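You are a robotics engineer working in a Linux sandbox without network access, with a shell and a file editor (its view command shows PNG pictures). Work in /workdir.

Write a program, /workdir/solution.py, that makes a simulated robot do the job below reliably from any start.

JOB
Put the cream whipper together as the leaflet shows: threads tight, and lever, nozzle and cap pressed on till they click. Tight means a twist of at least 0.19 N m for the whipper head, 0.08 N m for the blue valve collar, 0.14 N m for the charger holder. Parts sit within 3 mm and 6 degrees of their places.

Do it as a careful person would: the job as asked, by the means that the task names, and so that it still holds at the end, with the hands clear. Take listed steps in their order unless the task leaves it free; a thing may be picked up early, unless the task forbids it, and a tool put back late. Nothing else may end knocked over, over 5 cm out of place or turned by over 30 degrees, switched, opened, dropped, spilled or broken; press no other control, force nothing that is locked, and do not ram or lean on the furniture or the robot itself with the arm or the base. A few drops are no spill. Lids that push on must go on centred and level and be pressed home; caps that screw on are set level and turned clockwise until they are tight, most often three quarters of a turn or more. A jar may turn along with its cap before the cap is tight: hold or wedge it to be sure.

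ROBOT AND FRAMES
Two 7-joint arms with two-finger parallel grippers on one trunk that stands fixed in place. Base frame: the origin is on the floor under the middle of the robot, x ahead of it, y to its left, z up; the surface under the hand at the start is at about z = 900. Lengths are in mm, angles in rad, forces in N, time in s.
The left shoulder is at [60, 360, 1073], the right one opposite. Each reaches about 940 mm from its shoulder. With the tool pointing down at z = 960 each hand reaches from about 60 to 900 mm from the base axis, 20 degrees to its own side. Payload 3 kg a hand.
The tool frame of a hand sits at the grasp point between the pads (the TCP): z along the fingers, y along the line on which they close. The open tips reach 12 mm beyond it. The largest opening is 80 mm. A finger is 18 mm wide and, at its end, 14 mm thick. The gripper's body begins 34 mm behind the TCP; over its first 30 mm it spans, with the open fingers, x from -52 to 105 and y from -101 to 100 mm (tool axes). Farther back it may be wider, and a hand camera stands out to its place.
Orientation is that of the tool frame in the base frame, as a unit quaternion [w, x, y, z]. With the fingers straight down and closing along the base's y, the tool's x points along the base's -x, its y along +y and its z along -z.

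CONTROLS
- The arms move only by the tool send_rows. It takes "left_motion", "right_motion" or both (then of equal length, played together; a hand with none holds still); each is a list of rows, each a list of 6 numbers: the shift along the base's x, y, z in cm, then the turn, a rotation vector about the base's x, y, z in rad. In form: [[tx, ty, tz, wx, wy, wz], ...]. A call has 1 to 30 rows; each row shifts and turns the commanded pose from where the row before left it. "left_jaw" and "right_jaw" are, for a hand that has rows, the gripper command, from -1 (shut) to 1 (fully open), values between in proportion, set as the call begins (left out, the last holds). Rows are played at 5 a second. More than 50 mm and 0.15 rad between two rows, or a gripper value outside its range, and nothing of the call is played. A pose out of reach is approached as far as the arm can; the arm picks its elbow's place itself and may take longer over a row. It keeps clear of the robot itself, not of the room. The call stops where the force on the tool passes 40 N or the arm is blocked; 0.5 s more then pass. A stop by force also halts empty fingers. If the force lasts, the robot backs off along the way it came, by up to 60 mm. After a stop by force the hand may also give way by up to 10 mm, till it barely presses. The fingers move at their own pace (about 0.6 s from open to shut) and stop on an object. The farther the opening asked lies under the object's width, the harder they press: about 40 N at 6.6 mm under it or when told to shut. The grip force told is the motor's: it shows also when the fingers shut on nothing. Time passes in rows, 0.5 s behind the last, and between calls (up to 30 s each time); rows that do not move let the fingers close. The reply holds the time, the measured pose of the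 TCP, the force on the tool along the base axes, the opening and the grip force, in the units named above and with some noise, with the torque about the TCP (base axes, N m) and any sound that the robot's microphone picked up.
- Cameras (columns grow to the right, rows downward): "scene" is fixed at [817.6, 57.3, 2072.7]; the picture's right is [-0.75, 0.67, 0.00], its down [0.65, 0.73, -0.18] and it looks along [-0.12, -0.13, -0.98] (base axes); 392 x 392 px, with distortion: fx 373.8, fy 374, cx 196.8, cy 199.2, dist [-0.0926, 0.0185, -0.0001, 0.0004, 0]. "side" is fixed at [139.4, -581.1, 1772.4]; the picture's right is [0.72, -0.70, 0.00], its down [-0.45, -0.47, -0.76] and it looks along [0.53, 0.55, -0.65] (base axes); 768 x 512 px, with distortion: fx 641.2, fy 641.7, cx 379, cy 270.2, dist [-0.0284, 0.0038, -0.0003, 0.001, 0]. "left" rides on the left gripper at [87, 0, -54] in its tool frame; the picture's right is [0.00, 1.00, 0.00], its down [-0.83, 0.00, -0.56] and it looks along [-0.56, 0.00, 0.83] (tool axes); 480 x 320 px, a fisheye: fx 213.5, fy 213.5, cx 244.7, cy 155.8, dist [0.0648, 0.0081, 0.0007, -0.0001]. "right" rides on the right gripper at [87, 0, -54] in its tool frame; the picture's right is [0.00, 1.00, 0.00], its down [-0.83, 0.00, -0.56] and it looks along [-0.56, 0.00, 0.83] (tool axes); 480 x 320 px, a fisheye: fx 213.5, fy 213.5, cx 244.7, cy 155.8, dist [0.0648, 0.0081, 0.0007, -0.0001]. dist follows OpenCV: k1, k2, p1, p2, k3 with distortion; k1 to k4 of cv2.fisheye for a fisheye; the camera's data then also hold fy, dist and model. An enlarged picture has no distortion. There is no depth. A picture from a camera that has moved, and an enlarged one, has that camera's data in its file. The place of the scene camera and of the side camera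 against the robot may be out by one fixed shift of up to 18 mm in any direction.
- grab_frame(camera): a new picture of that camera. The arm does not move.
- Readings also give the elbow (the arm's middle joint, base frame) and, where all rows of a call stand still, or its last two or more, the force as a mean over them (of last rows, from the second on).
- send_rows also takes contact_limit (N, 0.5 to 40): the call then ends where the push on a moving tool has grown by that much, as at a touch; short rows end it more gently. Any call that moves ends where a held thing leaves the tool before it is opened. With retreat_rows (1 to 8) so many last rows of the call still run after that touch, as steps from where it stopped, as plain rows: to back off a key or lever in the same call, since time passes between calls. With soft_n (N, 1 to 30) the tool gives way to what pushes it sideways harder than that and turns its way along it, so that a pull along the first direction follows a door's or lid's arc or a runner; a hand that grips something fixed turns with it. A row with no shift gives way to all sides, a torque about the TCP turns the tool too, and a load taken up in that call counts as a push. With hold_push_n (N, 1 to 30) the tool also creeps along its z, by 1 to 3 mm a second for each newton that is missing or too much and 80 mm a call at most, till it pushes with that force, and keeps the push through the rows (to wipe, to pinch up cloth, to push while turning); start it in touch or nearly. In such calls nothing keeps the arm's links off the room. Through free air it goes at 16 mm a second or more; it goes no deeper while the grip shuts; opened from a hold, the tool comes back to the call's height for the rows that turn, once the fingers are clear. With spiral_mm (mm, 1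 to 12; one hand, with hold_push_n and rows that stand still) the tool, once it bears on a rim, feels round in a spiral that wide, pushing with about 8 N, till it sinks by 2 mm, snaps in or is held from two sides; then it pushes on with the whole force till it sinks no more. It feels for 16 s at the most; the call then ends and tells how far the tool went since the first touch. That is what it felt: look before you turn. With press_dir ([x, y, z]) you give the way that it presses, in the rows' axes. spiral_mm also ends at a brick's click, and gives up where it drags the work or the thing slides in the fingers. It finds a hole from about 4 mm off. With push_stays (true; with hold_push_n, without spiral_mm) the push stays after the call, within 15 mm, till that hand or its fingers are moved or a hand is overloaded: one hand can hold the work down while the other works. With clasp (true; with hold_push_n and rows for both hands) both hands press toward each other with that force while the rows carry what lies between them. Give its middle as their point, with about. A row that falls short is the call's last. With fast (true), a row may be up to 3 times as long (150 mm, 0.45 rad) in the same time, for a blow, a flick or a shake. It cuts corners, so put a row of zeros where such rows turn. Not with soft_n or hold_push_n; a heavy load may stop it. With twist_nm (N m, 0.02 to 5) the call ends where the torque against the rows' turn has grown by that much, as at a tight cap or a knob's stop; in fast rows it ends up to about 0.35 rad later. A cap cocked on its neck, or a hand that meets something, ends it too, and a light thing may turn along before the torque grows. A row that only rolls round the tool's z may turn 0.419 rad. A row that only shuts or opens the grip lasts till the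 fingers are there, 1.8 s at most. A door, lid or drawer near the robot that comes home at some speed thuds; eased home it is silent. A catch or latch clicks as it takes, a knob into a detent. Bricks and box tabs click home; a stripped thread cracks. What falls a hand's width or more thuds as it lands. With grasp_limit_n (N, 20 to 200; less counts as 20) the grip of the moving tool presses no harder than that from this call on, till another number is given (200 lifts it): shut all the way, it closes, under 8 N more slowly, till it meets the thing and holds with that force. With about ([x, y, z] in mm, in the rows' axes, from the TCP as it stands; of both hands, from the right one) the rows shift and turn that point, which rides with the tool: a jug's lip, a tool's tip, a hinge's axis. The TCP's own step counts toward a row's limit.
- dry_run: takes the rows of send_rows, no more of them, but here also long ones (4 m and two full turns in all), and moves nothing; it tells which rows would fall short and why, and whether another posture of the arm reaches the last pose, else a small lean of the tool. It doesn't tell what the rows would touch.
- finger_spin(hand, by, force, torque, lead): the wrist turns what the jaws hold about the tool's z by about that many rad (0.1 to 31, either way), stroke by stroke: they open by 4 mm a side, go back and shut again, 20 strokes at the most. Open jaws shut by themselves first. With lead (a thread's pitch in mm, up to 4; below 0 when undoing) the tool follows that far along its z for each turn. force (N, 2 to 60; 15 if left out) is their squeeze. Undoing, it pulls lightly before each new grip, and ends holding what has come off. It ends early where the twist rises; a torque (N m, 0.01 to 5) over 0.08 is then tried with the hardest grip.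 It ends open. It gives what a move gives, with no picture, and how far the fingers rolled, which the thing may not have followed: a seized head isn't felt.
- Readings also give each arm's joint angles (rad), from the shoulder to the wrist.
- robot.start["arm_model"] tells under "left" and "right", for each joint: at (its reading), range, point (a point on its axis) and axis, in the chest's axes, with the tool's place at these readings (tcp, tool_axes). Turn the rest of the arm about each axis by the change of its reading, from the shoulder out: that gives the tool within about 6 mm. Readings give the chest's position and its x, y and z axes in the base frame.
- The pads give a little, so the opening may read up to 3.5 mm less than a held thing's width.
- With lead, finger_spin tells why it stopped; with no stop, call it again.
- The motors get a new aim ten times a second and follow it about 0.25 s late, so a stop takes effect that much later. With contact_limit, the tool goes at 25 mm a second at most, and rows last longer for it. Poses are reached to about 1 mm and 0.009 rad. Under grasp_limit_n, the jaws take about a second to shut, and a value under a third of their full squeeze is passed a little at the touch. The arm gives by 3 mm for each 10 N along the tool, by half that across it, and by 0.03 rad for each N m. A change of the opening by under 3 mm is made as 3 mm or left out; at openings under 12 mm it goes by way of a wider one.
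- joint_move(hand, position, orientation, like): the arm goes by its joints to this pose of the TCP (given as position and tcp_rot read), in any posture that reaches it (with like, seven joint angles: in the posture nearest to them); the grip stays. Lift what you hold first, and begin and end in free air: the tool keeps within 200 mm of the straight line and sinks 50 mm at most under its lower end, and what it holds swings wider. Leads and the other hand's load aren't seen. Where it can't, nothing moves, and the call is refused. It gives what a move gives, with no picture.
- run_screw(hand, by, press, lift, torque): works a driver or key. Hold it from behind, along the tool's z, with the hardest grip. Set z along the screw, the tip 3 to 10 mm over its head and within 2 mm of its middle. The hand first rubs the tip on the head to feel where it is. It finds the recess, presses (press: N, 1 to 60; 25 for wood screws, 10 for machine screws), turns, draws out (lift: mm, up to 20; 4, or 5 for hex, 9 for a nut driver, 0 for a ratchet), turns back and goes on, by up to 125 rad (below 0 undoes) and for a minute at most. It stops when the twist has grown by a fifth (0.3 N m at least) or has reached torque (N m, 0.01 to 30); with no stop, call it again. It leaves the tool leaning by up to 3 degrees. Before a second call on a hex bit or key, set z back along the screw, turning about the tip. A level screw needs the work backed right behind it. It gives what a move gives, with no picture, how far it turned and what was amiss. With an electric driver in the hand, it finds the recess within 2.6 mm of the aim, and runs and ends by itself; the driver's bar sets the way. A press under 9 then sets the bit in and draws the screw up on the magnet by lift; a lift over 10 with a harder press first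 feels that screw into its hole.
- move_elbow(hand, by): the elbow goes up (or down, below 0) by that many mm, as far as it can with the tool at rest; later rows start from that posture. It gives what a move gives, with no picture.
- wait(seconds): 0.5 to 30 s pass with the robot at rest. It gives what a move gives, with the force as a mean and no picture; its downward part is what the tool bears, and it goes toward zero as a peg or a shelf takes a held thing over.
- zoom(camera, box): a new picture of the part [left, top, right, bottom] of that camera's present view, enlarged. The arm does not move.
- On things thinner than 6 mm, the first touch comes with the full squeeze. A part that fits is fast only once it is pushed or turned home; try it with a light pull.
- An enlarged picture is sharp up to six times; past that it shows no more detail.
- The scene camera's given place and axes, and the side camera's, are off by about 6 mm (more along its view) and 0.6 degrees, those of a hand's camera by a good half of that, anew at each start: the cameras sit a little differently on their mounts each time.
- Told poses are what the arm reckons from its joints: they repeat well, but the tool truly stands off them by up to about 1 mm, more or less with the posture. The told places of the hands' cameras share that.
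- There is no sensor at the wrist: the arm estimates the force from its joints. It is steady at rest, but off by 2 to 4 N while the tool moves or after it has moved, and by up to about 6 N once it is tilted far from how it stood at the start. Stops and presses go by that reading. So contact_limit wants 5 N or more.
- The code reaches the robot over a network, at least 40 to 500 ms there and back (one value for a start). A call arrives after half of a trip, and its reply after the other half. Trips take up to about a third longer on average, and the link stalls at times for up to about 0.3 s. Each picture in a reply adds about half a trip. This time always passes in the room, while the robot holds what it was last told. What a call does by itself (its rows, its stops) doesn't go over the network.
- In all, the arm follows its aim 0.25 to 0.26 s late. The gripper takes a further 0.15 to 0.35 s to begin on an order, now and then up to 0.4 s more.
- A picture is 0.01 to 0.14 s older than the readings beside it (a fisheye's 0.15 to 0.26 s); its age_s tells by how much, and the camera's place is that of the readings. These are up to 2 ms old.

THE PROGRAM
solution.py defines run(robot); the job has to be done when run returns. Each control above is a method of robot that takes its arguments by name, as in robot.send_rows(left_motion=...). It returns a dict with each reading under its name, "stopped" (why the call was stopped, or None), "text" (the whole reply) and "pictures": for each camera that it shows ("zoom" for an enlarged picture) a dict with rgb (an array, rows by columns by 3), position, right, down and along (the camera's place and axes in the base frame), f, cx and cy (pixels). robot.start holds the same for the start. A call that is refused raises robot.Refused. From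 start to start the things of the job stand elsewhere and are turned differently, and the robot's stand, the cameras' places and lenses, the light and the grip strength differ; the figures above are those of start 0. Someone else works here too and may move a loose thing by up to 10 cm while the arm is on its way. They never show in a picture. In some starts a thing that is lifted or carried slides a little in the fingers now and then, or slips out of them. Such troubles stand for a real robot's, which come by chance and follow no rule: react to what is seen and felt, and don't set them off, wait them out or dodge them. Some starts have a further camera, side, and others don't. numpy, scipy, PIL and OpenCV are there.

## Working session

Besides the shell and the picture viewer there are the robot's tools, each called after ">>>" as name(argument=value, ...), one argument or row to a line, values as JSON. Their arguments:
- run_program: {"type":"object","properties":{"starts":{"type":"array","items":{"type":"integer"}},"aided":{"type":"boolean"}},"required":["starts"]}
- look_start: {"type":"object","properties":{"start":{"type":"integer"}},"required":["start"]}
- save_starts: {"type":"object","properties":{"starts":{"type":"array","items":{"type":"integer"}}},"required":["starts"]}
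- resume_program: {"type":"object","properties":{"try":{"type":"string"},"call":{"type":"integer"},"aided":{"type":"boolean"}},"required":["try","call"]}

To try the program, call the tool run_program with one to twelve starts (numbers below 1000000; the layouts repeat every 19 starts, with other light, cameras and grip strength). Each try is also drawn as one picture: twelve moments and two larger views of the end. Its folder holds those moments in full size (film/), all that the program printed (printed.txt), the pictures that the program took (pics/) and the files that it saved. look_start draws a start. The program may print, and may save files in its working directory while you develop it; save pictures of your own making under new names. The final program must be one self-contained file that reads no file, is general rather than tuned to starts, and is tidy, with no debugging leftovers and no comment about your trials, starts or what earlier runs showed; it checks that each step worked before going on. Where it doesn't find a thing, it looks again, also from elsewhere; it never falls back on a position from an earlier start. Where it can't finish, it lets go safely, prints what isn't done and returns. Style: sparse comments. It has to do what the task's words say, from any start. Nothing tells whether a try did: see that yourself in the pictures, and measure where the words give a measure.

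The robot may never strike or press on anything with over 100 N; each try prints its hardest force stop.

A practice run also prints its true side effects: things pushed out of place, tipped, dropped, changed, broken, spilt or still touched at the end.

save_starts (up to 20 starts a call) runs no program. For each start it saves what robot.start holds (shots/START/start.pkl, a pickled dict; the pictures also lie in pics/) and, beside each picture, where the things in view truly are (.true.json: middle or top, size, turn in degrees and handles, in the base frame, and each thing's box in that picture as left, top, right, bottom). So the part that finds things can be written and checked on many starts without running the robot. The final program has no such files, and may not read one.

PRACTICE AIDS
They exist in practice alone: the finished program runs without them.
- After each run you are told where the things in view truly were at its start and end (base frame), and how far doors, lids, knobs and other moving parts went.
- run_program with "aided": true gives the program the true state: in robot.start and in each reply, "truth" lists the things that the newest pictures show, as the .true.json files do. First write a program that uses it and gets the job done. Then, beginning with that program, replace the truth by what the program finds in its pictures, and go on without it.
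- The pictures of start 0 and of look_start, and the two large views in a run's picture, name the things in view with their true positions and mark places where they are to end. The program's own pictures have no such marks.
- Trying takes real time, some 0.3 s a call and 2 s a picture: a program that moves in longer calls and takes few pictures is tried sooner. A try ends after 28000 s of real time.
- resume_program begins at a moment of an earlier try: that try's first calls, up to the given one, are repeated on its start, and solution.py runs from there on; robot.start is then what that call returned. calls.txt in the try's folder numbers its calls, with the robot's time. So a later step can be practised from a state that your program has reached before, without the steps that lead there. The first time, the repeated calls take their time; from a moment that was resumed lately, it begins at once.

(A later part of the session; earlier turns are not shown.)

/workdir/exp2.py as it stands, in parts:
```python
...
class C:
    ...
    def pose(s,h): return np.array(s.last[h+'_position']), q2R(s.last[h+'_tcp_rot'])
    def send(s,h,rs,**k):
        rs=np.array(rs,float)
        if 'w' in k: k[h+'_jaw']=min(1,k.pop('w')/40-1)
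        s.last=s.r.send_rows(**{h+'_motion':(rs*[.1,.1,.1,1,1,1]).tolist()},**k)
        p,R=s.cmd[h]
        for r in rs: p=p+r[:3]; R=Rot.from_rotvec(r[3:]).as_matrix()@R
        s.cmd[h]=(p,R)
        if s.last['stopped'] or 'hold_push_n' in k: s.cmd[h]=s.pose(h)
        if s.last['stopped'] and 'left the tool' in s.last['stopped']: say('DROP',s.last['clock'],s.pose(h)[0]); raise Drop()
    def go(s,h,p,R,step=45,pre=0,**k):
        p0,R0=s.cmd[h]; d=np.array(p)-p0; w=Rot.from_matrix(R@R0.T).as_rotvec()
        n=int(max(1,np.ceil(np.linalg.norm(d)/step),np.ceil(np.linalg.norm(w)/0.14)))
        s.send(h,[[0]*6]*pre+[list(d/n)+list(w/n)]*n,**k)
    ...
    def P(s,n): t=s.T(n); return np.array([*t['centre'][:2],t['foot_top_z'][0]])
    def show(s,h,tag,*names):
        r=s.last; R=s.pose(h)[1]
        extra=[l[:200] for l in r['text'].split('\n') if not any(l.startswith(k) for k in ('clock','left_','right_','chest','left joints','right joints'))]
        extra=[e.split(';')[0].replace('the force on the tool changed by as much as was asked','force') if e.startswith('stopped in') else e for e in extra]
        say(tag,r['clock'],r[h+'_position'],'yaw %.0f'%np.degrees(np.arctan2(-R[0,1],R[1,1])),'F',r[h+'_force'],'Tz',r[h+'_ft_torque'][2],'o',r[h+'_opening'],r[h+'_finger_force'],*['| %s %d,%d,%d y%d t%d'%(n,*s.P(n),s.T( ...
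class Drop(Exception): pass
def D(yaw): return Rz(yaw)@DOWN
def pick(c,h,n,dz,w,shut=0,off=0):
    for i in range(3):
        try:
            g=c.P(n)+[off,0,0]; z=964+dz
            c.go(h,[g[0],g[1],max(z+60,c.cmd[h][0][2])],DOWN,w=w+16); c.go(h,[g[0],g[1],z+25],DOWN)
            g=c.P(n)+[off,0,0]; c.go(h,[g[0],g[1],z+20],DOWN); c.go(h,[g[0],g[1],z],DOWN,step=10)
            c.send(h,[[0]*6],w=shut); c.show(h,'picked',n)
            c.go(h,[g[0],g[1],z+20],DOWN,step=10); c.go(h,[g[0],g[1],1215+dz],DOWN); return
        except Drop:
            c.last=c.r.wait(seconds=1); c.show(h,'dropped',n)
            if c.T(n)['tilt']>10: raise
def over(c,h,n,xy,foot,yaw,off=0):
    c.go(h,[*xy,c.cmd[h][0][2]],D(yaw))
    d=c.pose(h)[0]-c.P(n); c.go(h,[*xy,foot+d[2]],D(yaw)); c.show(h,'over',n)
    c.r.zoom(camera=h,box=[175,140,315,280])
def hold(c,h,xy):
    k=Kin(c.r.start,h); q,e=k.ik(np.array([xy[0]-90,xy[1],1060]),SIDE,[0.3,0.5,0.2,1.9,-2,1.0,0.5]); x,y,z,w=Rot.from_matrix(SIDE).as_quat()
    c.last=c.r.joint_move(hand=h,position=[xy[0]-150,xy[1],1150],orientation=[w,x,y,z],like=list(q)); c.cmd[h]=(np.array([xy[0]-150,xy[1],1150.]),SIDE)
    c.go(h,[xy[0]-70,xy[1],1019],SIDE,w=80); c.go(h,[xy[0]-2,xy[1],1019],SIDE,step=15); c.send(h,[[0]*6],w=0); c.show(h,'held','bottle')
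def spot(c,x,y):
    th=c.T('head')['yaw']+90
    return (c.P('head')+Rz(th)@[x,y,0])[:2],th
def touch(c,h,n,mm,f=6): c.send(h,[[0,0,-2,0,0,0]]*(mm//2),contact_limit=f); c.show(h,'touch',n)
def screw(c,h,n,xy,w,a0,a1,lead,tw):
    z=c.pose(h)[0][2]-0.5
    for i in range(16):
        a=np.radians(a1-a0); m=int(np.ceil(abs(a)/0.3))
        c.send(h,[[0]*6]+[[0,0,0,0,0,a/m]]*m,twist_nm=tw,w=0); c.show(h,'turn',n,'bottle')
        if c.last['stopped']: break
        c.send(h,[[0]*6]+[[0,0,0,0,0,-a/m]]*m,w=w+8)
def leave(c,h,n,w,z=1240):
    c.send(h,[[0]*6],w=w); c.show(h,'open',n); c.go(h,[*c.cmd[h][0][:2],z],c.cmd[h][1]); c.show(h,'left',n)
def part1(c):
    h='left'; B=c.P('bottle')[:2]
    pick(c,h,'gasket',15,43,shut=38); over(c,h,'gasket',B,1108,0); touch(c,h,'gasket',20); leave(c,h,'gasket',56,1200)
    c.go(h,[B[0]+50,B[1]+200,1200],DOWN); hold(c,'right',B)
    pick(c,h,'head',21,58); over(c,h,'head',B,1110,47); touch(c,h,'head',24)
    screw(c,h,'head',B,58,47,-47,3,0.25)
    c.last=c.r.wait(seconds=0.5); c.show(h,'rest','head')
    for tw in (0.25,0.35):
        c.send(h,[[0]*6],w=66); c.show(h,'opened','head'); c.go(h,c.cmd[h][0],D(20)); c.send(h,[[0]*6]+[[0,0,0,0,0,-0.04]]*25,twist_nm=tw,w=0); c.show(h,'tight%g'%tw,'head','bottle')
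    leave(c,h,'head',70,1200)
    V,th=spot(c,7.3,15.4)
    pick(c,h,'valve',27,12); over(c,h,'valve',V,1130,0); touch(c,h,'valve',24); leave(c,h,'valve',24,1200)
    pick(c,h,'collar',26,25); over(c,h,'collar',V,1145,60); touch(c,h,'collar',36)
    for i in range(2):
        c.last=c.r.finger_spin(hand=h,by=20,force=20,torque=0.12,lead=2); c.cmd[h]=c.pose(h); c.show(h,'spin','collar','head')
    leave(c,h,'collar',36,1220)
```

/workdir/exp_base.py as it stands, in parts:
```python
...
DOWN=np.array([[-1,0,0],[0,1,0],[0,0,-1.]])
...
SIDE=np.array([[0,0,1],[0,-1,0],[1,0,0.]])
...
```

>>> run_program(
  starts=[0,1,4,5,6,7],
  aided=true,
)

```text
start 0: the program ran to its end; ended at 217 s after 98 calls; force stops 1, the hardest at 49 N; side effects: none; picture: runs/007_start0/film.png
truly, at the start (base frame, mm): whipper bottle middle [660.0, 40.0, 1033.0], turned -90.0 degrees; red gasket middle [600.0, 190.0, 969.0], turned -90.0 degrees; brass valve middle [600.0, 310.0, 977.0], turned -90.0 degrees; cream charger middle [745.0, -110.0, 997.0], turned -90.0 degrees; whipper head middle [730.0, 195.0, 982.0], turned -90.0 degrees; blue valve collar middle [730.0, 320.0, 983.0], turned -90.0 degrees; blue lever middle [601.0, -100.0, 972.0], turned -90.0 degrees; charger holder middle [745.0, -200.0, 1000.0], turned -90.0 degrees; white nozzle middle [615.0, -200.0, 986.0], turned -90.0 degrees; red nozzle cap middle [675.0, -280.0, 972.0], turned -90.0 degrees; kitchen scale tare button middle [664.0, 465.0, 919.0], slid to -0.0 (shut 0.0, open 2.0); pastry board middle [685.0, 40.0, 938.0], turned -90.0 degrees; dial middle [890.0, 350.0, 948.0], turned to 0.0 degrees (shut 0.0, open 355.0)
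truly, at the end (base frame, mm): whipper bottle middle [678.0, 148.0, 994.0], turned -161.0 degrees; red gasket middle [602.0, 191.0, 969.0], turned -90.0 degrees; brass valve middle [681.0, -76.0, 970.0], turned -25.0 degrees; cream charger middle [746.0, -111.0, 997.0], turned -90.0 degrees; whipper head middle [696.0, 19.0, 982.0], turned 5.0 degrees; blue valve collar middle [688.0, 19.0, 1002.0], turned 78.0 degrees; blue lever middle [602.0, -100.0, 972.0], turned -90.0 degrees; charger holder middle [745.0, -201.0, 1000.0], turned -90.0 degrees; white nozzle middle [615.0, -200.0, 986.0], turned -90.0 degrees; red nozzle cap middle [675.0, -280.0, 972.0], turned -90.0 degrees; pastry board middle [686.0, 40.0, 938.0], turned -90.0 degrees; lid middle [960.0, 50.0, 944.0], turned -82.0 degrees; cream cheese tub middle [960.0, 50.0, 923.0], turned -82.0 degrees; dial middle [890.0, 350.0, 948.0], turned to 0.0 degrees (shut 0.0, open 355.0); kitchen timer middle [890.0, 350.0, 917.0], turned -90.0 degrees; lid middle [1050.0, 220.0, 1020.0], turned -100.0 degrees
truly, parts that move: kitchen scale tare button slides from 0 (shut) to 2 (open) mm: -0 at the start, -0 to -0 on the way, -0 at the end; dial turns from 0 (shut) to 355 (open) degrees: 0 at the start, 0 to 0 on the way, 0 at the end

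start 1: the program ran to its end; ended at 108 s after 67 calls; force stops 2, the hardest at 40 N; side effects: whipper bottle is still touched; picture: runs/007_start1/film.png
truly, at the start (base frame, mm): whipper bottle middle [660.0, -60.0, 1033.0], turned -90.0 degrees; red gasket middle [600.0, 90.0, 969.0], turned -90.0 degrees; brass valve middle [600.0, 210.0, 977.0], turned -90.0 degrees; cream charger middle [745.0, -210.0, 997.0], turned -90.0 degrees; whipper head middle [730.0, 95.0, 982.0], turned -90.0 degrees; blue valve collar middle [730.0, 220.0, 983.0], turned -90.0 degrees; blue lever middle [601.0, -200.0, 972.0], turned -90.0 degrees; charger holder middle [745.0, -300.0, 1000.0], turned -90.0 degrees; white nozzle middle [615.0, -300.0, 986.0], turned -90.0 degrees; red nozzle cap middle [675.0, -380.0, 972.0], turned -90.0 degrees; pastry board middle [685.0, -60.0, 938.0], turned -90.0 degrees
truly, at the end (base frame, mm): whipper bottle middle [660.0, -61.0, 1036.0], turned -97.0 degrees; red gasket middle [599.0, 89.0, 969.0], turned -90.0 degrees; brass valve middle [699.0, 73.0, 977.0], turned -68.0 degrees; cream charger middle [745.0, -210.0, 997.0], turned -90.0 degrees; whipper head middle [725.0, 43.0, 983.0], turned -16.0 degrees; blue valve collar middle [745.0, 214.0, 983.0], turned -80.0 degrees; blue lever middle [601.0, -200.0, 972.0], turned -90.0 degrees; charger holder middle [745.0, -300.0, 1000.0], turned -90.0 degrees; white nozzle middle [615.0, -300.0, 986.0], turned -90.0 degrees; red nozzle cap middle [675.0, -380.0, 972.0], turned -90.0 degrees; pastry board middle [685.0, -60.0, 938.0], turned -90.0 degrees; lid middle [960.0, -50.0, 944.0], turned -82.0 degrees; cream cheese tub middle [960.0, -50.0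, 923.0], turned -82.0 degrees; dial middle [890.0, 250.0, 948.0], turned to 0.0 degrees (shut 0.0, open 355.0); kitchen timer middle [890.0, 250.0, 917.0], turned -90.0 degrees; lid middle [1050.0, 120.0, 1020.0], turned -100.0 degrees
truly, parts that move: dial turns from 0 (shut) to 355 (open) degrees: 0 at the start, 0 to 0 on the way, 0 at the end

start 4: the program ran to its end; ended at 111 s after 67 calls; force stops 4, the hardest at 56 N; side effects: whipper board is still touched; whipper bottle is still touched; picture: runs/007_start4/film.png
truly, at the start (base frame, mm): whipper bottle middle [710.0, -160.0, 1033.0], turned -90.0 degrees; red gasket middle [650.0, -10.0, 969.0], turned -90.0 degrees; brass valve middle [650.0, 110.0, 977.0], turned -90.0 degrees; cream charger middle [795.0, -310.0, 997.0], turned -90.0 degrees; whipper head middle [780.0, -5.0, 982.0], turned -90.0 degrees; blue valve collar middle [780.0, 120.0, 983.0], turned -90.0 degrees; blue lever middle [651.0, -300.0, 972.0], turned -90.0 degrees; charger holder middle [795.0, -400.0, 1000.0], turned -90.0 degrees; white nozzle middle [665.0, -400.0, 986.0], turned -90.0 degrees; red nozzle cap middle [725.0, -480.0, 972.0], turned -90.0 degrees; pastry board middle [735.0, -160.0, 938.0], turned -90.0 degrees
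truly, at the end (base frame, mm): whipper bottle middle [707.0, -156.0, 1035.0], turned -85.0 degrees; red gasket middle [614.0, 65.0, 969.0], turned -83.0 degrees; brass valve middle [703.0, 78.0, 977.0], turned -90.0 degrees; cream charger middle [795.0, -311.0, 997.0], turned -90.0 degrees; whipper head middle [811.0, -3.0, 982.0], turned -64.0 degrees; blue valve collar middle [782.0, 119.0, 983.0], turned -90.0 degrees; blue lever middle [652.0, -300.0, 972.0], turned -90.0 degrees; charger holder middle [795.0, -401.0, 1000.0], turned -90.0 degrees; white nozzle middle [665.0, -401.0, 986.0], turned -90.0 degrees; red nozzle cap middle [725.0, -481.0, 972.0], turned -90.0 degrees; pastry board middle [736.0, -161.0, 938.0], turned -90.0 degrees; lid middle [1010.0, -150.0, 944.0], turned -82.0 degrees; cream cheese tub middle [1010.0, -150.0, 923.0], turned -82.0 degrees; kitchen scale tare button middle [714.0, 265.0, 919.0], slid to -0.0 (shut 0.0, open 2.0); dial middle [940.0, 150.0, 948.0], turned to 0.0 degrees (shut 0.0, open 355.0); kitchen timer middle [940.0, 150.0, 917.0], turned -90.0 degrees
truly, parts that move: kitchen scale tare button slides from 0 (shut) to 2 (open) mm: -0 at the start, -0 to -0 on the way, -0 at the end; dial turns from 0 (shut) to 355 (open) degrees: 0 at the start, 0 to 0 on the way, 0 at the end

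start 5: the program crashed; ended at 22 s after 15 calls; force stops 0; side effects: none; picture: runs/007_start5/film.png
truly, at the start (base frame, mm): whipper bottle middle [710.0, -160.0, 1033.0], turned -90.0 degrees; red gasket middle [650.0, -10.0, 969.0], turned -90.0 degrees; brass valve middle [650.0, 110.0, 977.0], turned -90.0 degrees; cream charger middle [795.0, -310.0, 997.0], turned -90.0 degrees; whipper head middle [780.0, -5.0, 982.0], turned -90.0 degrees; blue valve collar middle [780.0, 120.0, 983.0], turned -90.0 degrees; blue lever middle [651.0, -300.0, 972.0], turned -90.0 degrees; charger holder middle [795.0, -400.0, 1000.0], turned -90.0 degrees; white nozzle middle [665.0, -400.0, 986.0], turned -90.0 degrees; red nozzle cap middle [725.0, -480.0, 972.0], turned -90.0 degrees
truly, at the end (base frame, mm): whipper bottle middle [710.0, -160.0, 1033.0], turned -90.0 degrees; red gasket middle [650.0, -10.0, 969.0], turned -90.0 degrees; brass valve middle [650.0, 110.0, 977.0], turned -90.0 degrees; cream charger middle [795.0, -310.0, 997.0], turned -90.0 degrees; whipper head middle [780.0, -5.0, 982.0], turned -90.0 degrees; blue valve collar middle [780.0, 120.0, 983.0], turned -90.0 degrees; blue lever middle [651.0, -300.0, 972.0], turned -90.0 degrees; charger holder middle [795.0, -400.0, 1000.0], turned -90.0 degrees; white nozzle middle [665.0, -400.0, 986.0], turned -90.0 degrees; red nozzle cap middle [725.0, -480.0, 972.0], turned -90.0 degrees; kitchen scale tare button middle [714.0, 265.0, 919.0], slid to -0.0 (shut 0.0, open 2.0); kitchen scale middle [800.0, 320.0, 909.0], turned -90.0 degrees; dial middle [940.0, 150.0, 948.0], turned to 0.0 degrees (shut 0.0, open 355.0); kitchen timer middle [940.0, 150.0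, 917.0], turned -90.0 degrees; pastry board middle [735.0, -160.0, 938.0], turned -90.0 degrees; silicone spatula middle [640.0, 520.0, 906.0], turned -90.0 degrees
truly, parts that move: kitchen scale tare button slides from 0 (shut) to 2 (open) mm: -0 at the start, -0 to -0 on the way, -0 at the end; dial turns from 0 (shut) to 355 (open) degrees: 0 at the start, 0 to 0 on the way, 0 at the end
Traceback (most recent call last):
  File "solution.py", line 140, in run
    c=C(robot); part1(c)
                ~~~~~^^^
  File "solution.py", line 126, in part1
    c.go(h,[B[0]+50,B[1]+200,1200],DOWN); hold(c,'right',B)
                                          ~~~~^^^^^^^^^^^^^
  File "solution.py", line 108, in hold
    c.last=c.r.joint_move(hand=h,position=[xy[0]-150,xy[1],1150],orientation=[w,x,y,z],like=list(q)); c.cmd[h]=(np.array([xy[0]-150,xy[1],1150.]),SIDE)
           ~~~~~~~~~~~~~~^^^^^^^^^^^^^^^^^^^^^^^^^^^^^^^^^^^^^^^^^^^^^^^^^^^^^^^^^^^^^^^^^^^^^^^^^^^
Refused: it found no way there; nothing moved

start 6: the program ran to its end; ended at 218 s after 98 calls; force stops 3, the hardest at 40 N; side effects: whipper bottle is still touched; picture: runs/007_start6/film.png
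truly, at the start (base frame, mm): whipper bottle middle [660.0, -60.0, 1033.0], turned -90.0 degrees; red gasket middle [600.0, 90.0, 969.0], turned -90.0 degrees; brass valve middle [600.0, 210.0, 977.0], turned -90.0 degrees; cream charger middle [745.0, -210.0, 997.0], turned -90.0 degrees; whipper head middle [730.0, 95.0, 982.0], turned -90.0 degrees; blue valve collar middle [730.0, 220.0, 983.0], turned -90.0 degrees; blue lever middle [601.0, -200.0, 972.0], turned -90.0 degrees; charger holder middle [745.0, -300.0, 1000.0], turned -90.0 degrees; white nozzle middle [615.0, -300.0, 986.0], turned -90.0 degrees; red nozzle cap middle [675.0, -380.0, 972.0], turned -90.0 degrees; pastry board middle [685.0, -60.0, 938.0], turned -90.0 degrees
truly, at the end (base frame, mm): whipper bottle middle [660.0, -60.0, 1033.0], turned -91.0 degrees; red gasket middle [600.0, 91.0, 969.0], turned -90.0 degrees; brass valve middle [600.0, 210.0, 977.0], turned -90.0 degrees; cream charger middle [745.0, -210.0, 997.0], turned -90.0 degrees; whipper head middle [690.0, 11.0, 982.0], turned -163.0 degrees; blue valve collar middle [719.0, 119.0, 983.0], turned 35.0 degrees; blue lever middle [601.0, -200.0, 972.0], turned -90.0 degrees; charger holder middle [745.0, -300.0, 1000.0], turned -90.0 degrees; white nozzle middle [615.0, -300.0, 986.0], turned -90.0 degrees; red nozzle cap middle [675.0, -380.0, 972.0], turned -90.0 degrees; pastry board middle [685.0, -60.0, 938.0], turned -90.0 degrees; lid middle [960.0, -50.0, 944.0], turned -82.0 degrees; cream cheese tub middle [960.0, -50.0, 923.0], turned -82.0 degrees; dial middle [890.0, 250.0, 948.0], turned to 0.0 degrees (shut 0.0, open 355.0); kitchen timer middle [890.0, 250.0, 917.0], turned -90.0 degrees; lid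 middle [1050.0, 120.0, 1020.0], turned -100.0 degrees
truly, parts that move: kitchen scale tare button slides from 0 (shut) to 2 (open) mm: -0 at the start, -0 to -0 on the way, -0 at the end; dial turns from 0 (shut) to 355 (open) degrees: 0 at the start, 0 to 0 on the way, 0 at the end

start 7: the program ran to its end; ended at 115 s after 67 calls; force stops 1, the hardest at 45 N; side effects: whipper bottle is still touched; picture: runs/007_start7/film.png
truly, at the start (base frame, mm): whipper bottle middle [660.0, -60.0, 1033.0], turned -90.0 degrees; red gasket middle [600.0, 90.0, 969.0], turned -90.0 degrees; brass valve middle [600.0, 210.0, 977.0], turned -90.0 degrees; cream charger middle [745.0, -210.0, 997.0], turned -90.0 degrees; whipper head middle [730.0, 95.0, 982.0], turned -90.0 degrees; blue valve collar middle [730.0, 220.0, 983.0], turned -90.0 degrees; blue lever middle [601.0, -200.0, 972.0], turned -90.0 degrees; charger holder middle [745.0, -300.0, 1000.0], turned -90.0 degrees; white nozzle middle [615.0, -300.0, 986.0], turned -90.0 degrees; red nozzle cap middle [675.0, -380.0, 972.0], turned -90.0 degrees; pastry board middle [685.0, -60.0, 938.0], turned -90.0 degrees
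truly, at the end (base frame, mm): whipper bottle middle [659.0, -60.0, 1036.0], turned -97.0 degrees; red gasket middle [600.0, 89.0, 969.0], turned -90.0 degrees; brass valve middle [704.0, 83.0, 977.0], turned -106.0 degrees; cream charger middle [745.0, -210.0, 997.0], turned -90.0 degrees; whipper head middle [742.0, 40.0, 983.0], turned -20.0 degrees; blue valve collar middle [730.0, 220.0, 983.0], turned -90.0 degrees; blue lever middle [601.0, -200.0, 972.0], turned -90.0 degrees; charger holder middle [745.0, -300.0, 1000.0], turned -90.0 degrees; white nozzle middle [615.0, -300.0, 986.0], turned -90.0 degrees; red nozzle cap middle [675.0, -380.0, 972.0], turned -90.0 degrees; pastry board middle [685.0, -60.0, 938.0], turned -90.0 degrees; lid middle [960.0, -50.0, 944.0], turned -82.0 degrees; cream cheese tub middle [960.0, -50.0, 923.0], turned -82.0 degrees; dial middle [890.0, 250.0, 948.0], turned to 0.0 degrees (shut 0.0, open 355.0); kitchen timer middle [890.0, 250.0, 917.0], turned -90.0 degrees; lid middle [1050.0, 120.0, 1020.0], turned -100.0 degrees
truly, parts that move: dial turns from 0 (shut) to 355 (open) degrees: 0 at the start, 0 to 0 on the way, 0 at the end
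```

```bash
cd /workdir; cat runs/007_start0/log.txt | cut -c1-330; grep -i drop runs/007*/log.txt
```

```text
picked 6.5 [599.6, 189.7, 979.3] yaw -0 F [-2.7, -0.8, 1.2] Tz 0.02 o 38.4 1.1 | gasket 600,190,964 y-90 t0
over 12.0 [660.2, 40.5, 1275.1] yaw -0 F [-0.9, 1.4, 0.6] Tz 0.11 o 37.9 0.1 | gasket 600,191,964 y-90 t0 left hand out of reach, approached as far as the arm can: row 2 (row 2: the arm is stretched; short by 27.0 mm and 0.0 rad)
touch 14.8 [660.1, 40.1, 1254.8] yaw -0 F [-1.8, 1.0, 0.4] Tz 0.03 o 37.9 0.0 | gasket 600,191,964 y-90 t0
open 16.1 [659.9, 39.9, 1255.0] yaw -0 F [-1.8, 0.8, 0.6] Tz 0.0 o 55.9 0.1 | gasket 600,191,964 y-90 t0
left 17.5 [659.1, 40.0, 1100.8] yaw -0 F [-0.4, 1.2, 1.6] Tz 0.09 o 55.9 0.1 | gasket 600,191,964 y-90 t0
held 27.8 [657.9, 39.7, 1018.6] yaw -180 F [-2.1, 1.3, 1.1] Tz -0.08 o 0.0 31.0 | bottle 677,149,953 y-160 t90
picked 34.4 [746.6, 204.3, 984.0] yaw -0 F [-1.8, 0.0, 1.3] Tz 0.04 o 57.6 40.1 | head 747,204,964 y-92 t0 stops so far: 1, the hardest at 49 N
over 40.4 [659.8, 40.2, 1129.4] yaw 47 F [-1.2, -0.6, 0.6] Tz 0.04 o 57.6 39.5 | head 660,41,1110 y-45 t0 stops so far: 1, the hardest at 49 N
touch 43.6 [659.7, 40.5, 1103.9] yaw 47 F [-0.5, 0.7, -0.9] Tz 0.19 o 57.6 40.4 | head 660,41,1084 y-45 t0 stops so far: 1, the hardest at 49 N
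turn 45.9 [660.2, 40.6, 1104.6] yaw -47 F [-0.9, 0.5, -0.6] Tz 0.04 o 57.6 39.7 | head 660,40,1084 y-139 t0 | bottle 678,148,953 y-161 t90 stops so far: 1, the hardest at 49 N
turn 51.0 [660.2, 40.9, 1105.1] yaw -48 F [-1.4, -1.0, 1.5] Tz 0.08 o 0.0 30.7 | head 699,10,964 y6 t180 | bottle 678,148,953 y-161 t90 stops so far: 1, the hardest at 49 N
turn 56.5 [660.1, 41.3, 1104.5] yaw -47 F [-1.8, 0.9, 2.5] Tz 0.01 o 0.0 30.7 | head 699,10,964 y6 t180 | bottle 678,148,953 y-161 t90 stops so far: 1, the hardest at 49 N
turn 61.7 [659.9, 40.4, 1104.4] yaw -48 F [-1.5, -1.0, 1.2] Tz -0.03 o 0.0 28.9 | head 699,10,964 y6 t180 | bottle 678,148,953 y-161 t90 stops so far: 1, the hardest at 49 N
turn 67.4 [660.0, 40.7, 1104.7] yaw -48 F [-1.9, 0.7, 1.2] Tz 0.05 o 0.0 31.1 | head 699,10,964 y6 t180 | bottle 678,148,953 y-161 t90 stops so far: 1, the hardest at 49 N
turn 73.0 [659.6, 40.2, 1104.3] yaw -48 F [-0.7, -0.7, 0.4] Tz 0.0 o 0.0 28.6 | head 699,10,964 y6 t180 | bottle 678,148,953 y-161 t90 stops so far: 1, the hardest at 49 N
turn 78.5 [659.5, 40.2, 1104.3] yaw -47 F [-1.7, 0.0, 2.2] Tz -0.03 o 0.0 30.5 | head 699,10,964 y6 t180 | bottle 678,148,953 y-161 t90 stops so far: 1, the hardest at 49 N
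turn 83.8 [659.7, 40.4, 1104.2] yaw -48 F [-1.5, 0.4, 0.0] Tz 0.05 o 0.0 31.0 | head 699,10,964 y6 t180 | bottle 678,148,953 y-161 t90 stops so far: 1, the hardest at 49 N
turn 89.6 [659.7, 40.0, 1104.2] yaw -48 F [-2.1, 1.1, 2.3] Tz 0.08 o 0.0 31.1 | head 699,10,964 y6 t180 | bottle 678,148,953 y-161 t90 stops so far: 1, the hardest at 49 N
turn 95.0 [660.1, 40.9, 1104.5] yaw -47 F [-0.2, -0.3, 1.1] Tz 0.02 o 0.0 31.1 | head 699,10,964 y6 t180 | bottle 678,148,953 y-161 t90 stops so far: 1, the hardest at 49 N
turn 100.5 [659.8, 40.4, 1104.3] yaw -48 F [-1.9, -1.1, 0.7] Tz 0.06 o 0.0 30.2 | head 699,10,964 y6 t180 | bottle 678,148,953 y-161 t90 stops so far: 1, the hardest at 49 N
turn 106.6 [659.4, 40.2, 1104.5] yaw -48 F [-1.7, -0.8, -0.4] Tz 0.07 o 0.0 30.5 | head 699,10,964 y6 t180 | bottle 678,148,953 y-161 t90 stops so far: 1, the hardest at 49 N
turn 112.2 [659.7, 39.9, 1104.3] yaw -48 F [-3.1, 1.4, -0.2] Tz 0.05 o 0.0 29.3 | head 699,10,964 y6 t180 | bottle 678,148,953 y-161 t90 stops so far: 1, the hardest at 49 N
turn 117.9 [660.0, 40.2, 1104.2] yaw -47 F [0.2, 0.7, 0.7] Tz 0.06 o 0.0 30.8 | head 699,10,964 y6 t180 | bottle 678,148,953 y-161 t90 stops so far: 1, the hardest at 49 N
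turn 123.3 [660.0, 40.5, 1104.2] yaw -48 F [-0.8, 0.3, 0.3] Tz 0.09 o 0.0 31.1 | head 699,10,964 y6 t180 | bottle 678,148,953 y-161 t90 stops so far: 1, the hardest at 49 N
turn 128.7 [659.7, 39.8, 1104.4] yaw -48 F [-1.1, 0.7, 1.0] Tz 0.01 o 0.0 30.7 | head 699,10,964 y6 t180 | bottle 678,148,953 y-161 t90 stops so far: 1, the hardest at 49 N
rest 132.5 [659.7, 40.9, 1104.6] yaw 47 F [0.2, 0.3, 1.4] Tz 0.11 o 65.5 0.0 | head 699,10,964 y6 t180 stops so far: 1, the hardest at 49 N
opened 133.3 [659.7, 40.9, 1104.6] yaw 47 F [0.1, 0.3, 1.5] Tz 0.11 o 65.5 0.0 | head 699,10,964 y6 t180 stops so far: 1, the hardest at 49 N
tight0.25 141.4 [659.5, 40.6, 1104.4] yaw -37 F [-1.6, 0.8, 1.8] Tz 0.09 o 0.0 31.1 | head 699,10,964 y6 t180 | bottle 678,148,953 y-161 t90 stops so far: 1, the hardest at 49 N
opened 142.8 [659.4, 40.5, 1104.4] yaw -37 F [-1.5, 0.8, 1.7] Tz 0.06 o 66.5 0.1 | head 699,10,964 y6 t180 stops so far: 1, the hardest at 49 N
tight0.35 151.5 [659.6, 40.7, 1104.2] yaw -37 F [-0.3, 0.6, 0.7] Tz 0.12 o 0.0 25.2 | head 699,10,964 y6 t180 | bottle 678,148,953 y-161 t90 stops so far: 1, the hardest at 49 N
open 152.9 [659.6, 40.6, 1104.3] yaw -37 F [-0.2, 0.6, 0.8] Tz 0.13 o 69.8 0.0 | head 699,10,964 y6 t180 stops so far: 1, the hardest at 49 N
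left 154.1 [659.5, 40.6, 1199.0] yaw -37 F [-1.9, -0.7, 0.4] Tz 0.12 o 69.8 0.0 | head 699,10,964 y6 t180 stops so far: 1, the hardest at 49 N
picked 160.9 [602.2, 310.8, 989.8] yaw -0 F [-1.3, 0.4, 0.2] Tz 0.12 o 10.8 39.9 | valve 602,310,964 y-90 t1 stops so far: 1, the hardest at 49 N
over 167.7 [679.7, 26.3, 1153.0] yaw -0 F [-1.9, 0.5, -0.8] Tz 0.06 o 10.8 40.0 | valve 680,26,1128 y-90 t1 stops so far: 1, the hardest at 49 N
touch 171.0 [679.7, 25.9, 1129.5] yaw -0 F [-1.4, -1.5, 1.4] Tz 0.03 o 10.8 39.8 | valve 679,26,1104 y-90 t1 stops so far: 1, the hardest at 49 N
open 172.0 [679.7, 25.9, 1129.6] yaw -0 F [-1.4, -1.5, 1.6] Tz 0.04 o 23.8 0.1 | valve 674,-73,962 y155 t90 heard: thud stops so far: 1, the hardest at 49 N
left 173.1 [678.5, 26.1, 1197.8] yaw -0 F [-2.0, 0.8, -0.6] Tz 0.0 o 23.8 0.1 | valve 681,-76,963 y-25 t90 stops so far: 1, the hardest at 49 N
picked 180.0 [730.5, 327.1, 1004.0] yaw -0 F [-4.2, -1.1, 26.5] Tz 0.0 o 9.6 39.8 | collar 734,327,964 y-89 t0 stops so far: 1, the hardest at 49 N
over 186.5 [679.2, 26.5, 1183.5] yaw 60 F [-0.6, -1.9, 0.4] Tz 0.06 o 9.6 39.8 | collar 681,29,1143 y-29 t0 stops so far: 1, the hardest at 49 N
touch 190.9 [679.7, 26.4, 1146.6] yaw 60 F [-0.6, -0.3, 0.4] Tz 0.04 o 9.6 40.2 | collar 681,29,1106 y-28 t0 stops so far: 1, the hardest at 49 N
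spin 212.4 [680.0, 26.8, 1142.4] yaw -50 F [-0.7, 0.8, 1.1] Tz -0.03 o 0.0 0.1 | collar 688,19,983 y78 t0 | head 696,19,964 y5 t180 stops so far: 1, the hardest at 49 N fingers rolled: 5.061 strokes: 2 stopped: the grip shut on nothing
spin 214.6 [680.0, 26.8, 1142.4] yaw -50 F [-0.8, 0.7, 1.1] Tz -0.01 o 0.0 0.0 | collar 688,19,983 y78 t0 | head 696,19,964 y5 t180 stops so far: 1, the hardest at 49 N fingers rolled: 0.0 strokes: 0 stopped: the jaws are shut, and hold nothing
open 215.8 [680.0, 26.8, 1142.4] yaw -50 F [-0.7, 0.7, 1.1] Tz -0.01 o 36.0 0.1 | collar 688,19,983 y78 t0 stops so far: 1, the hardest at 49 N
left 216.8 [680.3, 27.2, 1220.2] yaw -50 F [-2.8, 0.1, -0.1] Tz 0.03 o 36.0 0.1 | collar 688,19,983 y78 t0 stops so far: 1, the hardest at 49 N
```

```bash
cd /workdir
python3 - <<'EOF'
s=open('exp2.py').read()
s=s.replace("if s.last['stopped'] or 'hold_push_n' in k: s.cmd[h]=s.pose(h)","if s.last['stopped'] or 'hold_push_n' in k: s.cmd[h]=s.pose(h)\n        if 'out of reach' in s.last['text'] or 'stops so far' in s.last['text']: s.show(h,'BAD'); raise Abort()")
s=s.replace("class Drop(Exception): pass","class Drop(Exception): pass\nclass Abort(Exception): pass")
s=s.replace("c.go(h,[g[0],g[1],1215+dz],DOWN); return","c.go(h,[min(g[0],640),g[1],1060+dz],DOWN); c.go(h,[min(g[0],640),g[1],top+dz],DOWN)\n            if c.P(n)[2]<1000: raise Abort()\n            return")
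s=s.replace("def pick(c,h,n,dz,w,shut=0,off=0):","def pick(c,h,n,dz,w,shut=0,off=0,top=1150):")
s=s.replace("c.go(h,[g[0],g[1],max(z+60,c.cmd[h][0][2])],DOWN,w=w+16); c.go(h,[g[0],g[1],z+25],DOWN)","c.go(h,[min(g[0],640),g[1],max(z+60,min(1250,c.cmd[h][0][2]))],DOWN,w=w+16); c.go(h,[g[0],g[1],z+40],DOWN)")
s=s.replace("c.go(h,[g[0],g[1],z+20],DOWN); c.go(h,[g[0],g[1],z],DOWN,step=10)","c.go(h,[g[0],g[1],z+35],DOWN); c.go(h,[g[0],g[1],z],DOWN,step=10)")
s=s.replace("if c.last['stopped']: break","if c.last['stopped']: break\n        if c.last[h+'_opening']<5: raise Abort()")
s=s[:s.index('def part1')]
s+='''
def part1(c):
    h='left'; B=c.P('bottle')[:2]
    pick(c,h,'gasket',15,43,shut=27); hold(c,'right',B); B=np.array([B[0]-75,0])
    c.go('right',c.cmd['right'][0]+[0,0,3],SIDE); c.go('right',[B[0]-2,c.cmd['right'][0][1],1022],SIDE,step=20); c.go('right',[B[0]-2,B[1],1022],SIDE,step=20); c.go('right',[B[0]-2,B[1],1018.5],SIDE); c.show('right','slid','bottle')
    B=c.P('bottle')[:2]
    over(c,h,'gasket',B,1120,0); touch(c,h,'gasket',30); leave(c,h,'gasket',56,1170)
    pick(c,h,'head',21,58); over(c,h,'head',B,1115,47); touch(c,h,'head',30)
    screw(c,h,'head',B,58,47,-47,3,0.25)
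    c.last=c.r.wait(seconds=0.5); c.show(h,'rest','head')
    for tw in (0.25,0.35):
        c.send(h,[[0]*6],w=66); c.show(h,'opened','head'); c.go(h,c.cmd[h][0],D(20)); c.send(h,[[0]*6]+[[0,0,0,0,0,-0.04]]*25,twist_nm=tw,w=0); c.show(h,'tight%g'%tw,'head','bottle')
    leave(c,h,'head',70,1170)
    pick(c,h,'valve',27,12); V,th=spot(c,7.3,15.4); over(c,h,'valve',V,1140,0); touch(c,h,'valve',34); leave(c,h,'valve',24,1180)
    pick(c,h,'collar',26,25); over(c,h,'collar',V,1150,60); touch(c,h,'collar',40)
    for i in range(2):
        c.last=c.r.finger_spin(hand=h,by=20,force=20,torque=0.12,lead=2); c.cmd[h]=c.pose(h); c.show(h,'spin','collar','head')
    leave(c,h,'collar',36,1190)
'''
open('exp2.py','w').write(s)
EOF
cat exp_base.py exp2.py > solution.py; cat >> solution.py <<'EOF'
def run(robot):
    c=C(robot)
    try: part1(c)
    except (Drop,Abort): print('aborted')
EOF
```

```text
(no output)
```

>>> run_program(
  starts=[0,2],
  aided=true,
)

```text
start 0: the program ran to its end; ended at 194 s after 92 calls; force stops 0; side effects: whipper bottle is still touched; picture: runs/008_start0/film.png
truly, at the start (base frame, mm): whipper bottle middle [660.0, 40.0, 1033.0], turned -90.0 degrees; red gasket middle [600.0, 190.0, 969.0], turned -90.0 degrees; brass valve middle [600.0, 310.0, 977.0], turned -90.0 degrees; cream charger middle [745.0, -110.0, 997.0], turned -90.0 degrees; whipper head middle [730.0, 195.0, 982.0], turned -90.0 degrees; blue valve collar middle [730.0, 320.0, 983.0], turned -90.0 degrees; blue lever middle [601.0, -100.0, 972.0], turned -90.0 degrees; charger holder middle [745.0, -200.0, 1000.0], turned -90.0 degrees; white nozzle middle [615.0, -200.0, 986.0], turned -90.0 degrees; red nozzle cap middle [675.0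, -280.0, 972.0], turned -90.0 degrees; kitchen scale tare button middle [664.0, 465.0, 919.0], slid to -0.0 (shut 0.0, open 2.0); pastry board middle [685.0, 40.0, 938.0], turned -90.0 degrees; dial middle [890.0, 350.0, 948.0], turned to 0.0 degrees (shut 0.0, open 355.0)
truly, at the end (base frame, mm): whipper bottle middle [585.0, -1.0, 1033.0], turned -93.0 degrees; red gasket middle [586.0, -1.0, 1100.0], turned -93.0 degrees; brass valve middle [733.0, -198.0, 970.0], turned -174.0 degrees; cream charger middle [745.0, -110.0, 997.0], turned -90.0 degrees; whipper head middle [586.0, 0.0, 1106.0], turned 134.0 degrees; blue valve collar middle [568.0, -13.0, 1125.0], turned 80.0 degrees; blue lever middle [604.0, -102.0, 972.0], turned -88.0 degrees; charger holder middle [754.0, -205.0, 1000.0], turned -94.0 degrees; white nozzle middle [615.0, -200.0, 986.0], turned -90.0 degrees; red nozzle cap middle [675.0, -280.0, 972.0], turned -90.0 degrees; pastry board middle [685.0, 40.0, 938.0], turned -90.0 degrees; lid middle [960.0, 50.0, 944.0], turned -82.0 degrees; cream cheese tub middle [960.0, 50.0, 923.0], turned -82.0 degrees
truly, parts that move: kitchen scale tare button slides from 0 (shut) to 2 (open) mm: -0 at the start, -0 to -0 on the way, -0 at the end; dial turns from 0 (shut) to 355 (open) degrees: 0 at the start, 0 to 0 on the way, 0 at the end

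start 2: the program ran to its end; ended at 9 s after 8 calls; force stops 0; side effects: none; picture: runs/008_start2/film.png
truly, at the start (base frame, mm): whipper bottle middle [660.0, -10.0, 1033.0], turned -90.0 degrees; red gasket middle [600.0, 140.0, 969.0], turned -90.0 degrees; brass valve middle [600.0, 260.0, 977.0], turned -90.0 degrees; cream charger middle [745.0, -160.0, 997.0], turned -90.0 degrees; whipper head middle [730.0, 145.0, 982.0], turned -90.0 degrees; blue valve collar middle [730.0, 270.0, 983.0], turned -90.0 degrees; blue lever middle [601.0, -150.0, 972.0], turned -90.0 degrees; charger holder middle [745.0, -250.0, 1000.0], turned -90.0 degrees; white nozzle middle [615.0, -250.0, 986.0], turned -90.0 degrees; red nozzle cap middle [675.0, -330.0, 972.0], turned -90.0 degrees; pastry board middle [685.0, -10.0, 938.0], turned -90.0 degrees
truly, at the end (base frame, mm): whipper bottle middle [660.0, -10.0, 1033.0], turned -90.0 degrees; red gasket middle [646.0, 176.0, 969.0], turned -90.0 degrees; brass valve middle [600.0, 260.0, 977.0], turned -90.0 degrees; cream charger middle [745.0, -160.0, 997.0], turned -90.0 degrees; whipper head middle [730.0, 145.0, 982.0], turned -90.0 degrees; blue valve collar middle [730.0, 270.0, 983.0], turned -90.0 degrees; blue lever middle [601.0, -150.0, 972.0], turned -90.0 degrees; charger holder middle [745.0, -250.0, 1000.0], turned -90.0 degrees; white nozzle middle [615.0, -250.0, 986.0], turned -90.0 degrees; red nozzle cap middle [675.0, -330.0, 972.0], turned -90.0 degrees; pastry board middle [685.0, -10.0, 938.0], turned -90.0 degrees; kitchen scale tare button middle [664.0, 415.0, 919.0], slid to -0.0 (shut 0.0, open 2.0); dial middle [890.0, 300.0, 948.0], turned to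 0.0 degrees (shut 0.0, open 355.0); kitchen timer middle [890.0, 300.0, 917.0], turned -90.0 degrees; kitchen scale middle [750.0, 470.0, 909.0], turned -90.0 degrees; lid middle [960.0, 0.0, 944.0], turned -82.0 degrees
truly, parts that move: kitchen scale tare button slides from 0 (shut) to 2 (open) mm: -0 at the start, -0 to -0 on the way, -0 at the end; dial turns from 0 (shut) to 355 (open) degrees: 0 at the start, 0 to 0 on the way, 0 at the end
aborted
```

```bash
cd /workdir; cat runs/008_start0/log.txt | cut -c1-300; echo; grep -v '^turn.*t0$' runs/008_start2/log.txt | tail -22 | cut -c1-300
```

```text
picked 6.5 [600.5, 190.0, 979.5] yaw -0 F [-2.7, 0.3, 1.6] Tz -0.03 o 27.8 3.2 | gasket 600,190,964 y-90 t0
held 18.1 [657.8, 40.0, 1018.8] yaw -180 F [-4.2, -0.5, 1.0] Tz 0.21 o 59.5 40.2 | bottle 660,40,964 y-90 t0
slid 22.2 [582.7, 0.2, 1018.6] yaw -180 F [-4.8, 0.4, -1.3] Tz 0.13 o 59.5 40.0 | bottle 585,0,964 y-90 t0
over 24.7 [584.7, 0.5, 1136.8] yaw -0 F [-1.7, -0.6, 0.0] Tz 0.03 o 27.6 2.4 | gasket 584,0,1121 y-90 t0
touch 28.2 [585.1, -0.1, 1114.3] yaw -0 F [-0.9, -1.1, 2.3] Tz 0.03 o 27.6 2.6 | gasket 585,0,1098 y-90 t0 stopped in row 14 (left hand): force
open 29.5 [585.0, -0.1, 1114.2] yaw -0 F [-1.0, -1.2, 1.9] Tz 0.04 o 55.7 0.1 | gasket 585,0,1094 y-90 t0
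left 30.5 [585.3, -0.2, 1170.3] yaw -0 F [-1.2, 0.5, -1.3] Tz 0.02 o 55.7 0.1 | gasket 585,0,1094 y-90 t0
picked 37.8 [729.8, 195.4, 984.8] yaw -0 F [-1.6, 0.6, -1.3] Tz 0.1 o 57.6 39.8 | head 730,195,964 y-90 t0
over 44.2 [584.8, -0.1, 1135.8] yaw 47 F [-1.8, 0.6, 1.2] Tz 0.1 o 57.6 39.5 | head 585,0,1115 y-43 t0
touch 47.7 [584.5, 0.0, 1115.8] yaw 47 F [-1.8, -0.6, 0.9] Tz 0.06 o 57.6 40.0 | head 585,0,1095 y-43 t0 stopped in row 13 (left hand): force
turn 49.8 [584.5, 0.6, 1115.2] yaw -47 F [-0.1, -1.0, -1.3] Tz -0.04 o 57.6 40.0 | head 585,0,1094 y-137 t0 | bottle 585,0,964 y-90 t0
turn 54.6 [585.1, -0.1, 1114.9] yaw -47 F [-2.2, 1.1, 0.9] Tz 0.03 o 57.4 40.1 | head 585,0,1093 y129 t0 | bottle 585,0,964 y-90 t0
turn 59.9 [585.2, -0.1, 1114.6] yaw -47 F [-2.4, -0.2, 0.8] Tz 0.03 o 57.1 40.0 | head 585,0,1093 y34 t0 | bottle 585,0,964 y-90 t0
turn 65.9 [585.1, 0.0, 1114.7] yaw -47 F [-2.4, 0.1, -1.9] Tz -0.04 o 57.1 40.5 | head 585,0,1092 y-60 t0 | bottle 585,0,964 y-90 t0
turn 72.9 [584.8, 0.4, 1114.7] yaw -47 F [-1.6, -0.2, -2.3] Tz 0.09 o 57.1 40.4 | head 585,0,1091 y-154 t0 | bottle 585,0,964 y-90 t0
turn 79.3 [585.1, 0.0, 1114.6] yaw -47 F [-2.0, -0.2, 0.0] Tz -0.04 o 57.1 39.5 | head 585,0,1090 y113 t0 | bottle 585,0,964 y-90 t0
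turn 86.2 [585.1, 0.2, 1114.7] yaw -47 F [-3.6, -0.2, -1.4] Tz 0.0 o 57.1 39.9 | head 585,0,1089 y19 t0 | bottle 585,0,964 y-90 t0
turn 92.6 [585.0, 0.1, 1114.6] yaw -47 F [-0.1, 1.6, 1.1] Tz 0.07 o 57.1 39.8 | head 585,0,1089 y-75 t0 | bottle 585,0,964 y-90 t0
turn 98.8 [584.8, 0.3, 1114.6] yaw -47 F [0.0, -1.3, -1.7] Tz 0.02 o 57.1 40.8 | head 585,0,1088 y-169 t0 | bottle 585,0,964 y-90 t0
turn 103.4 [584.8, -0.0, 1116.9] yaw -10 F [-1.8, -0.2, 1.0] Tz -0.27 o 57.1 40.0 | head 585,0,1087 y140 t0 | bottle 585,0,964 y-92 t0 stopped in row 6 (left hand): the torque grew by the amount asked
rest 104.5 [584.8, -0.0, 1116.9] yaw -10 F [-2.1, 0.0, 0.3] Tz -0.29 o 57.1 39.5 | head 585,0,1087 y140 t0
opened 106.8 [585.0, -0.2, 1115.5] yaw -10 F [-0.9, -1.0, 0.1] Tz 0.07 o 66.0 0.0 | head 585,0,1087 y140 t0
tight0.25 110.0 [585.3, -0.6, 1115.5] yaw 20 F [-1.6, -0.4, 4.3] Tz 0.13 o 57.1 39.9 | head 585,0,1087 y139 t0 | bottle 585,-1,964 y-93 t0 stopped in row 2 (left hand): the torque grew by the amount asked
opened 111.5 [585.4, -0.6, 1115.4] yaw 20 F [-1.6, -0.6, 2.1] Tz 0.07 o 66.0 0.1 | head 585,0,1087 y139 t0
tight0.35 114.2 [585.4, -0.7, 1115.2] yaw 16 F [-1.4, 0.2, 0.6] Tz -0.14 o 56.9 40.1 | head 585,-1,1087 y135 t0 | bottle 585,-1,964 y-92 t0 stopped in row 4 (left hand): the torque grew by the amount asked
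open 115.3 [585.5, -0.7, 1115.1] yaw 16 F [-1.4, -0.2, 0.3] Tz 0.01 o 70.1 0.0 | head 585,0,1087 y134 t0
left 116.3 [585.4, 0.1, 1169.7] yaw 16 F [-0.4, -0.3, 0.3] Tz 0.12 o 70.1 0.0 | head 585,0,1087 y134 t0
picked 123.3 [600.4, 310.5, 991.0] yaw -0 F [-1.1, -0.2, 0.3] Tz 0.04 o 10.8 40.3 | valve 600,310,964 y-90 t1
over 131.1 [590.6, -16.7, 1167.2] yaw 0 F [-1.7, 1.4, 1.0] Tz 0.17 o 10.8 39.9 | valve 590,-17,1140 y-90 t1
touch 134.1 [591.0, -16.6, 1151.3] yaw 0 F [-0.3, -0.8, 1.8] Tz 0.08 o 10.8 40.0 | valve 591,-17,1124 y-90 t0 stopped in row 11 (left hand): force
open 135.1 [590.4, -15.8, 1151.3] yaw 0 F [-0.6, 0.0, 0.7] Tz 0.06 o 23.8 0.0 | valve 590,-16,1125 y-90 t0
left 135.9 [590.6, -16.0, 1180.1] yaw 0 F [-2.4, 3.0, -0.8] Tz 0.12 o 23.8 0.0 | valve 591,-16,1125 y-90 t0
picked 143.4 [729.5, 321.0, 989.7] yaw 0 F [-3.0, 0.3, 0.2] Tz 0.2 o 23.8 39.7 | collar 730,321,964 y-90 t0
over 150.0 [590.3, -15.2, 1174.6] yaw 60 F [-0.1, -0.3, 0.4] Tz -0.04 o 23.8 39.3 | collar 590,-15,1149 y-30 t0
touch 153.9 [590.3, -15.5, 1150.1] yaw 60 F [-0.3, -0.9, 1.7] Tz 0.09 o 23.8 39.8 | collar 590,-15,1124 y-30 t0 stopped in row 15 (left hand): force
spin 189.5 [590.2, -11.5, 1153.9] yaw -70 F [-0.8, -1.0, 1.0] Tz 0.11 o 0.0 0.0 | collar 568,-13,1109 y80 t90 | head 586,0,1087 y134 t0 fingers rolled: 8.552 strokes: 3 stopped: the grip shut on nothing
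spin 191.6 [590.3, -11.5, 1153.9] yaw -70 F [-0.7, -1.0, 1.1] Tz 0.11 o 0.0 0.1 | collar 568,-13,1109 y80 t90 | head 586,0,1087 y134 t0 fingers rolled: 0.0 strokes: 0 stopped: the jaws are shut, and hold nothing
open 192.8 [590.4, -11.5, 1153.8] yaw -70 F [-0.7, -0.9, 1.0] Tz 0.12 o 36.0 0.1 | collar 568,-13,1109 y80 t90
left 193.7 [590.4, -10.9, 1189.3] yaw -70 F [-1.9, 0.7, 0.9] Tz 0.15 o 36.0 0.1 | collar 568,-13,1109 y80 t90

picked 6.4 [611.3, 148.9, 979.0] yaw -0 F [-0.3, -1.4, -0.4] Tz -0.09 o 26.9 0.1 | gasket 646,176,964 y-90 t0
```

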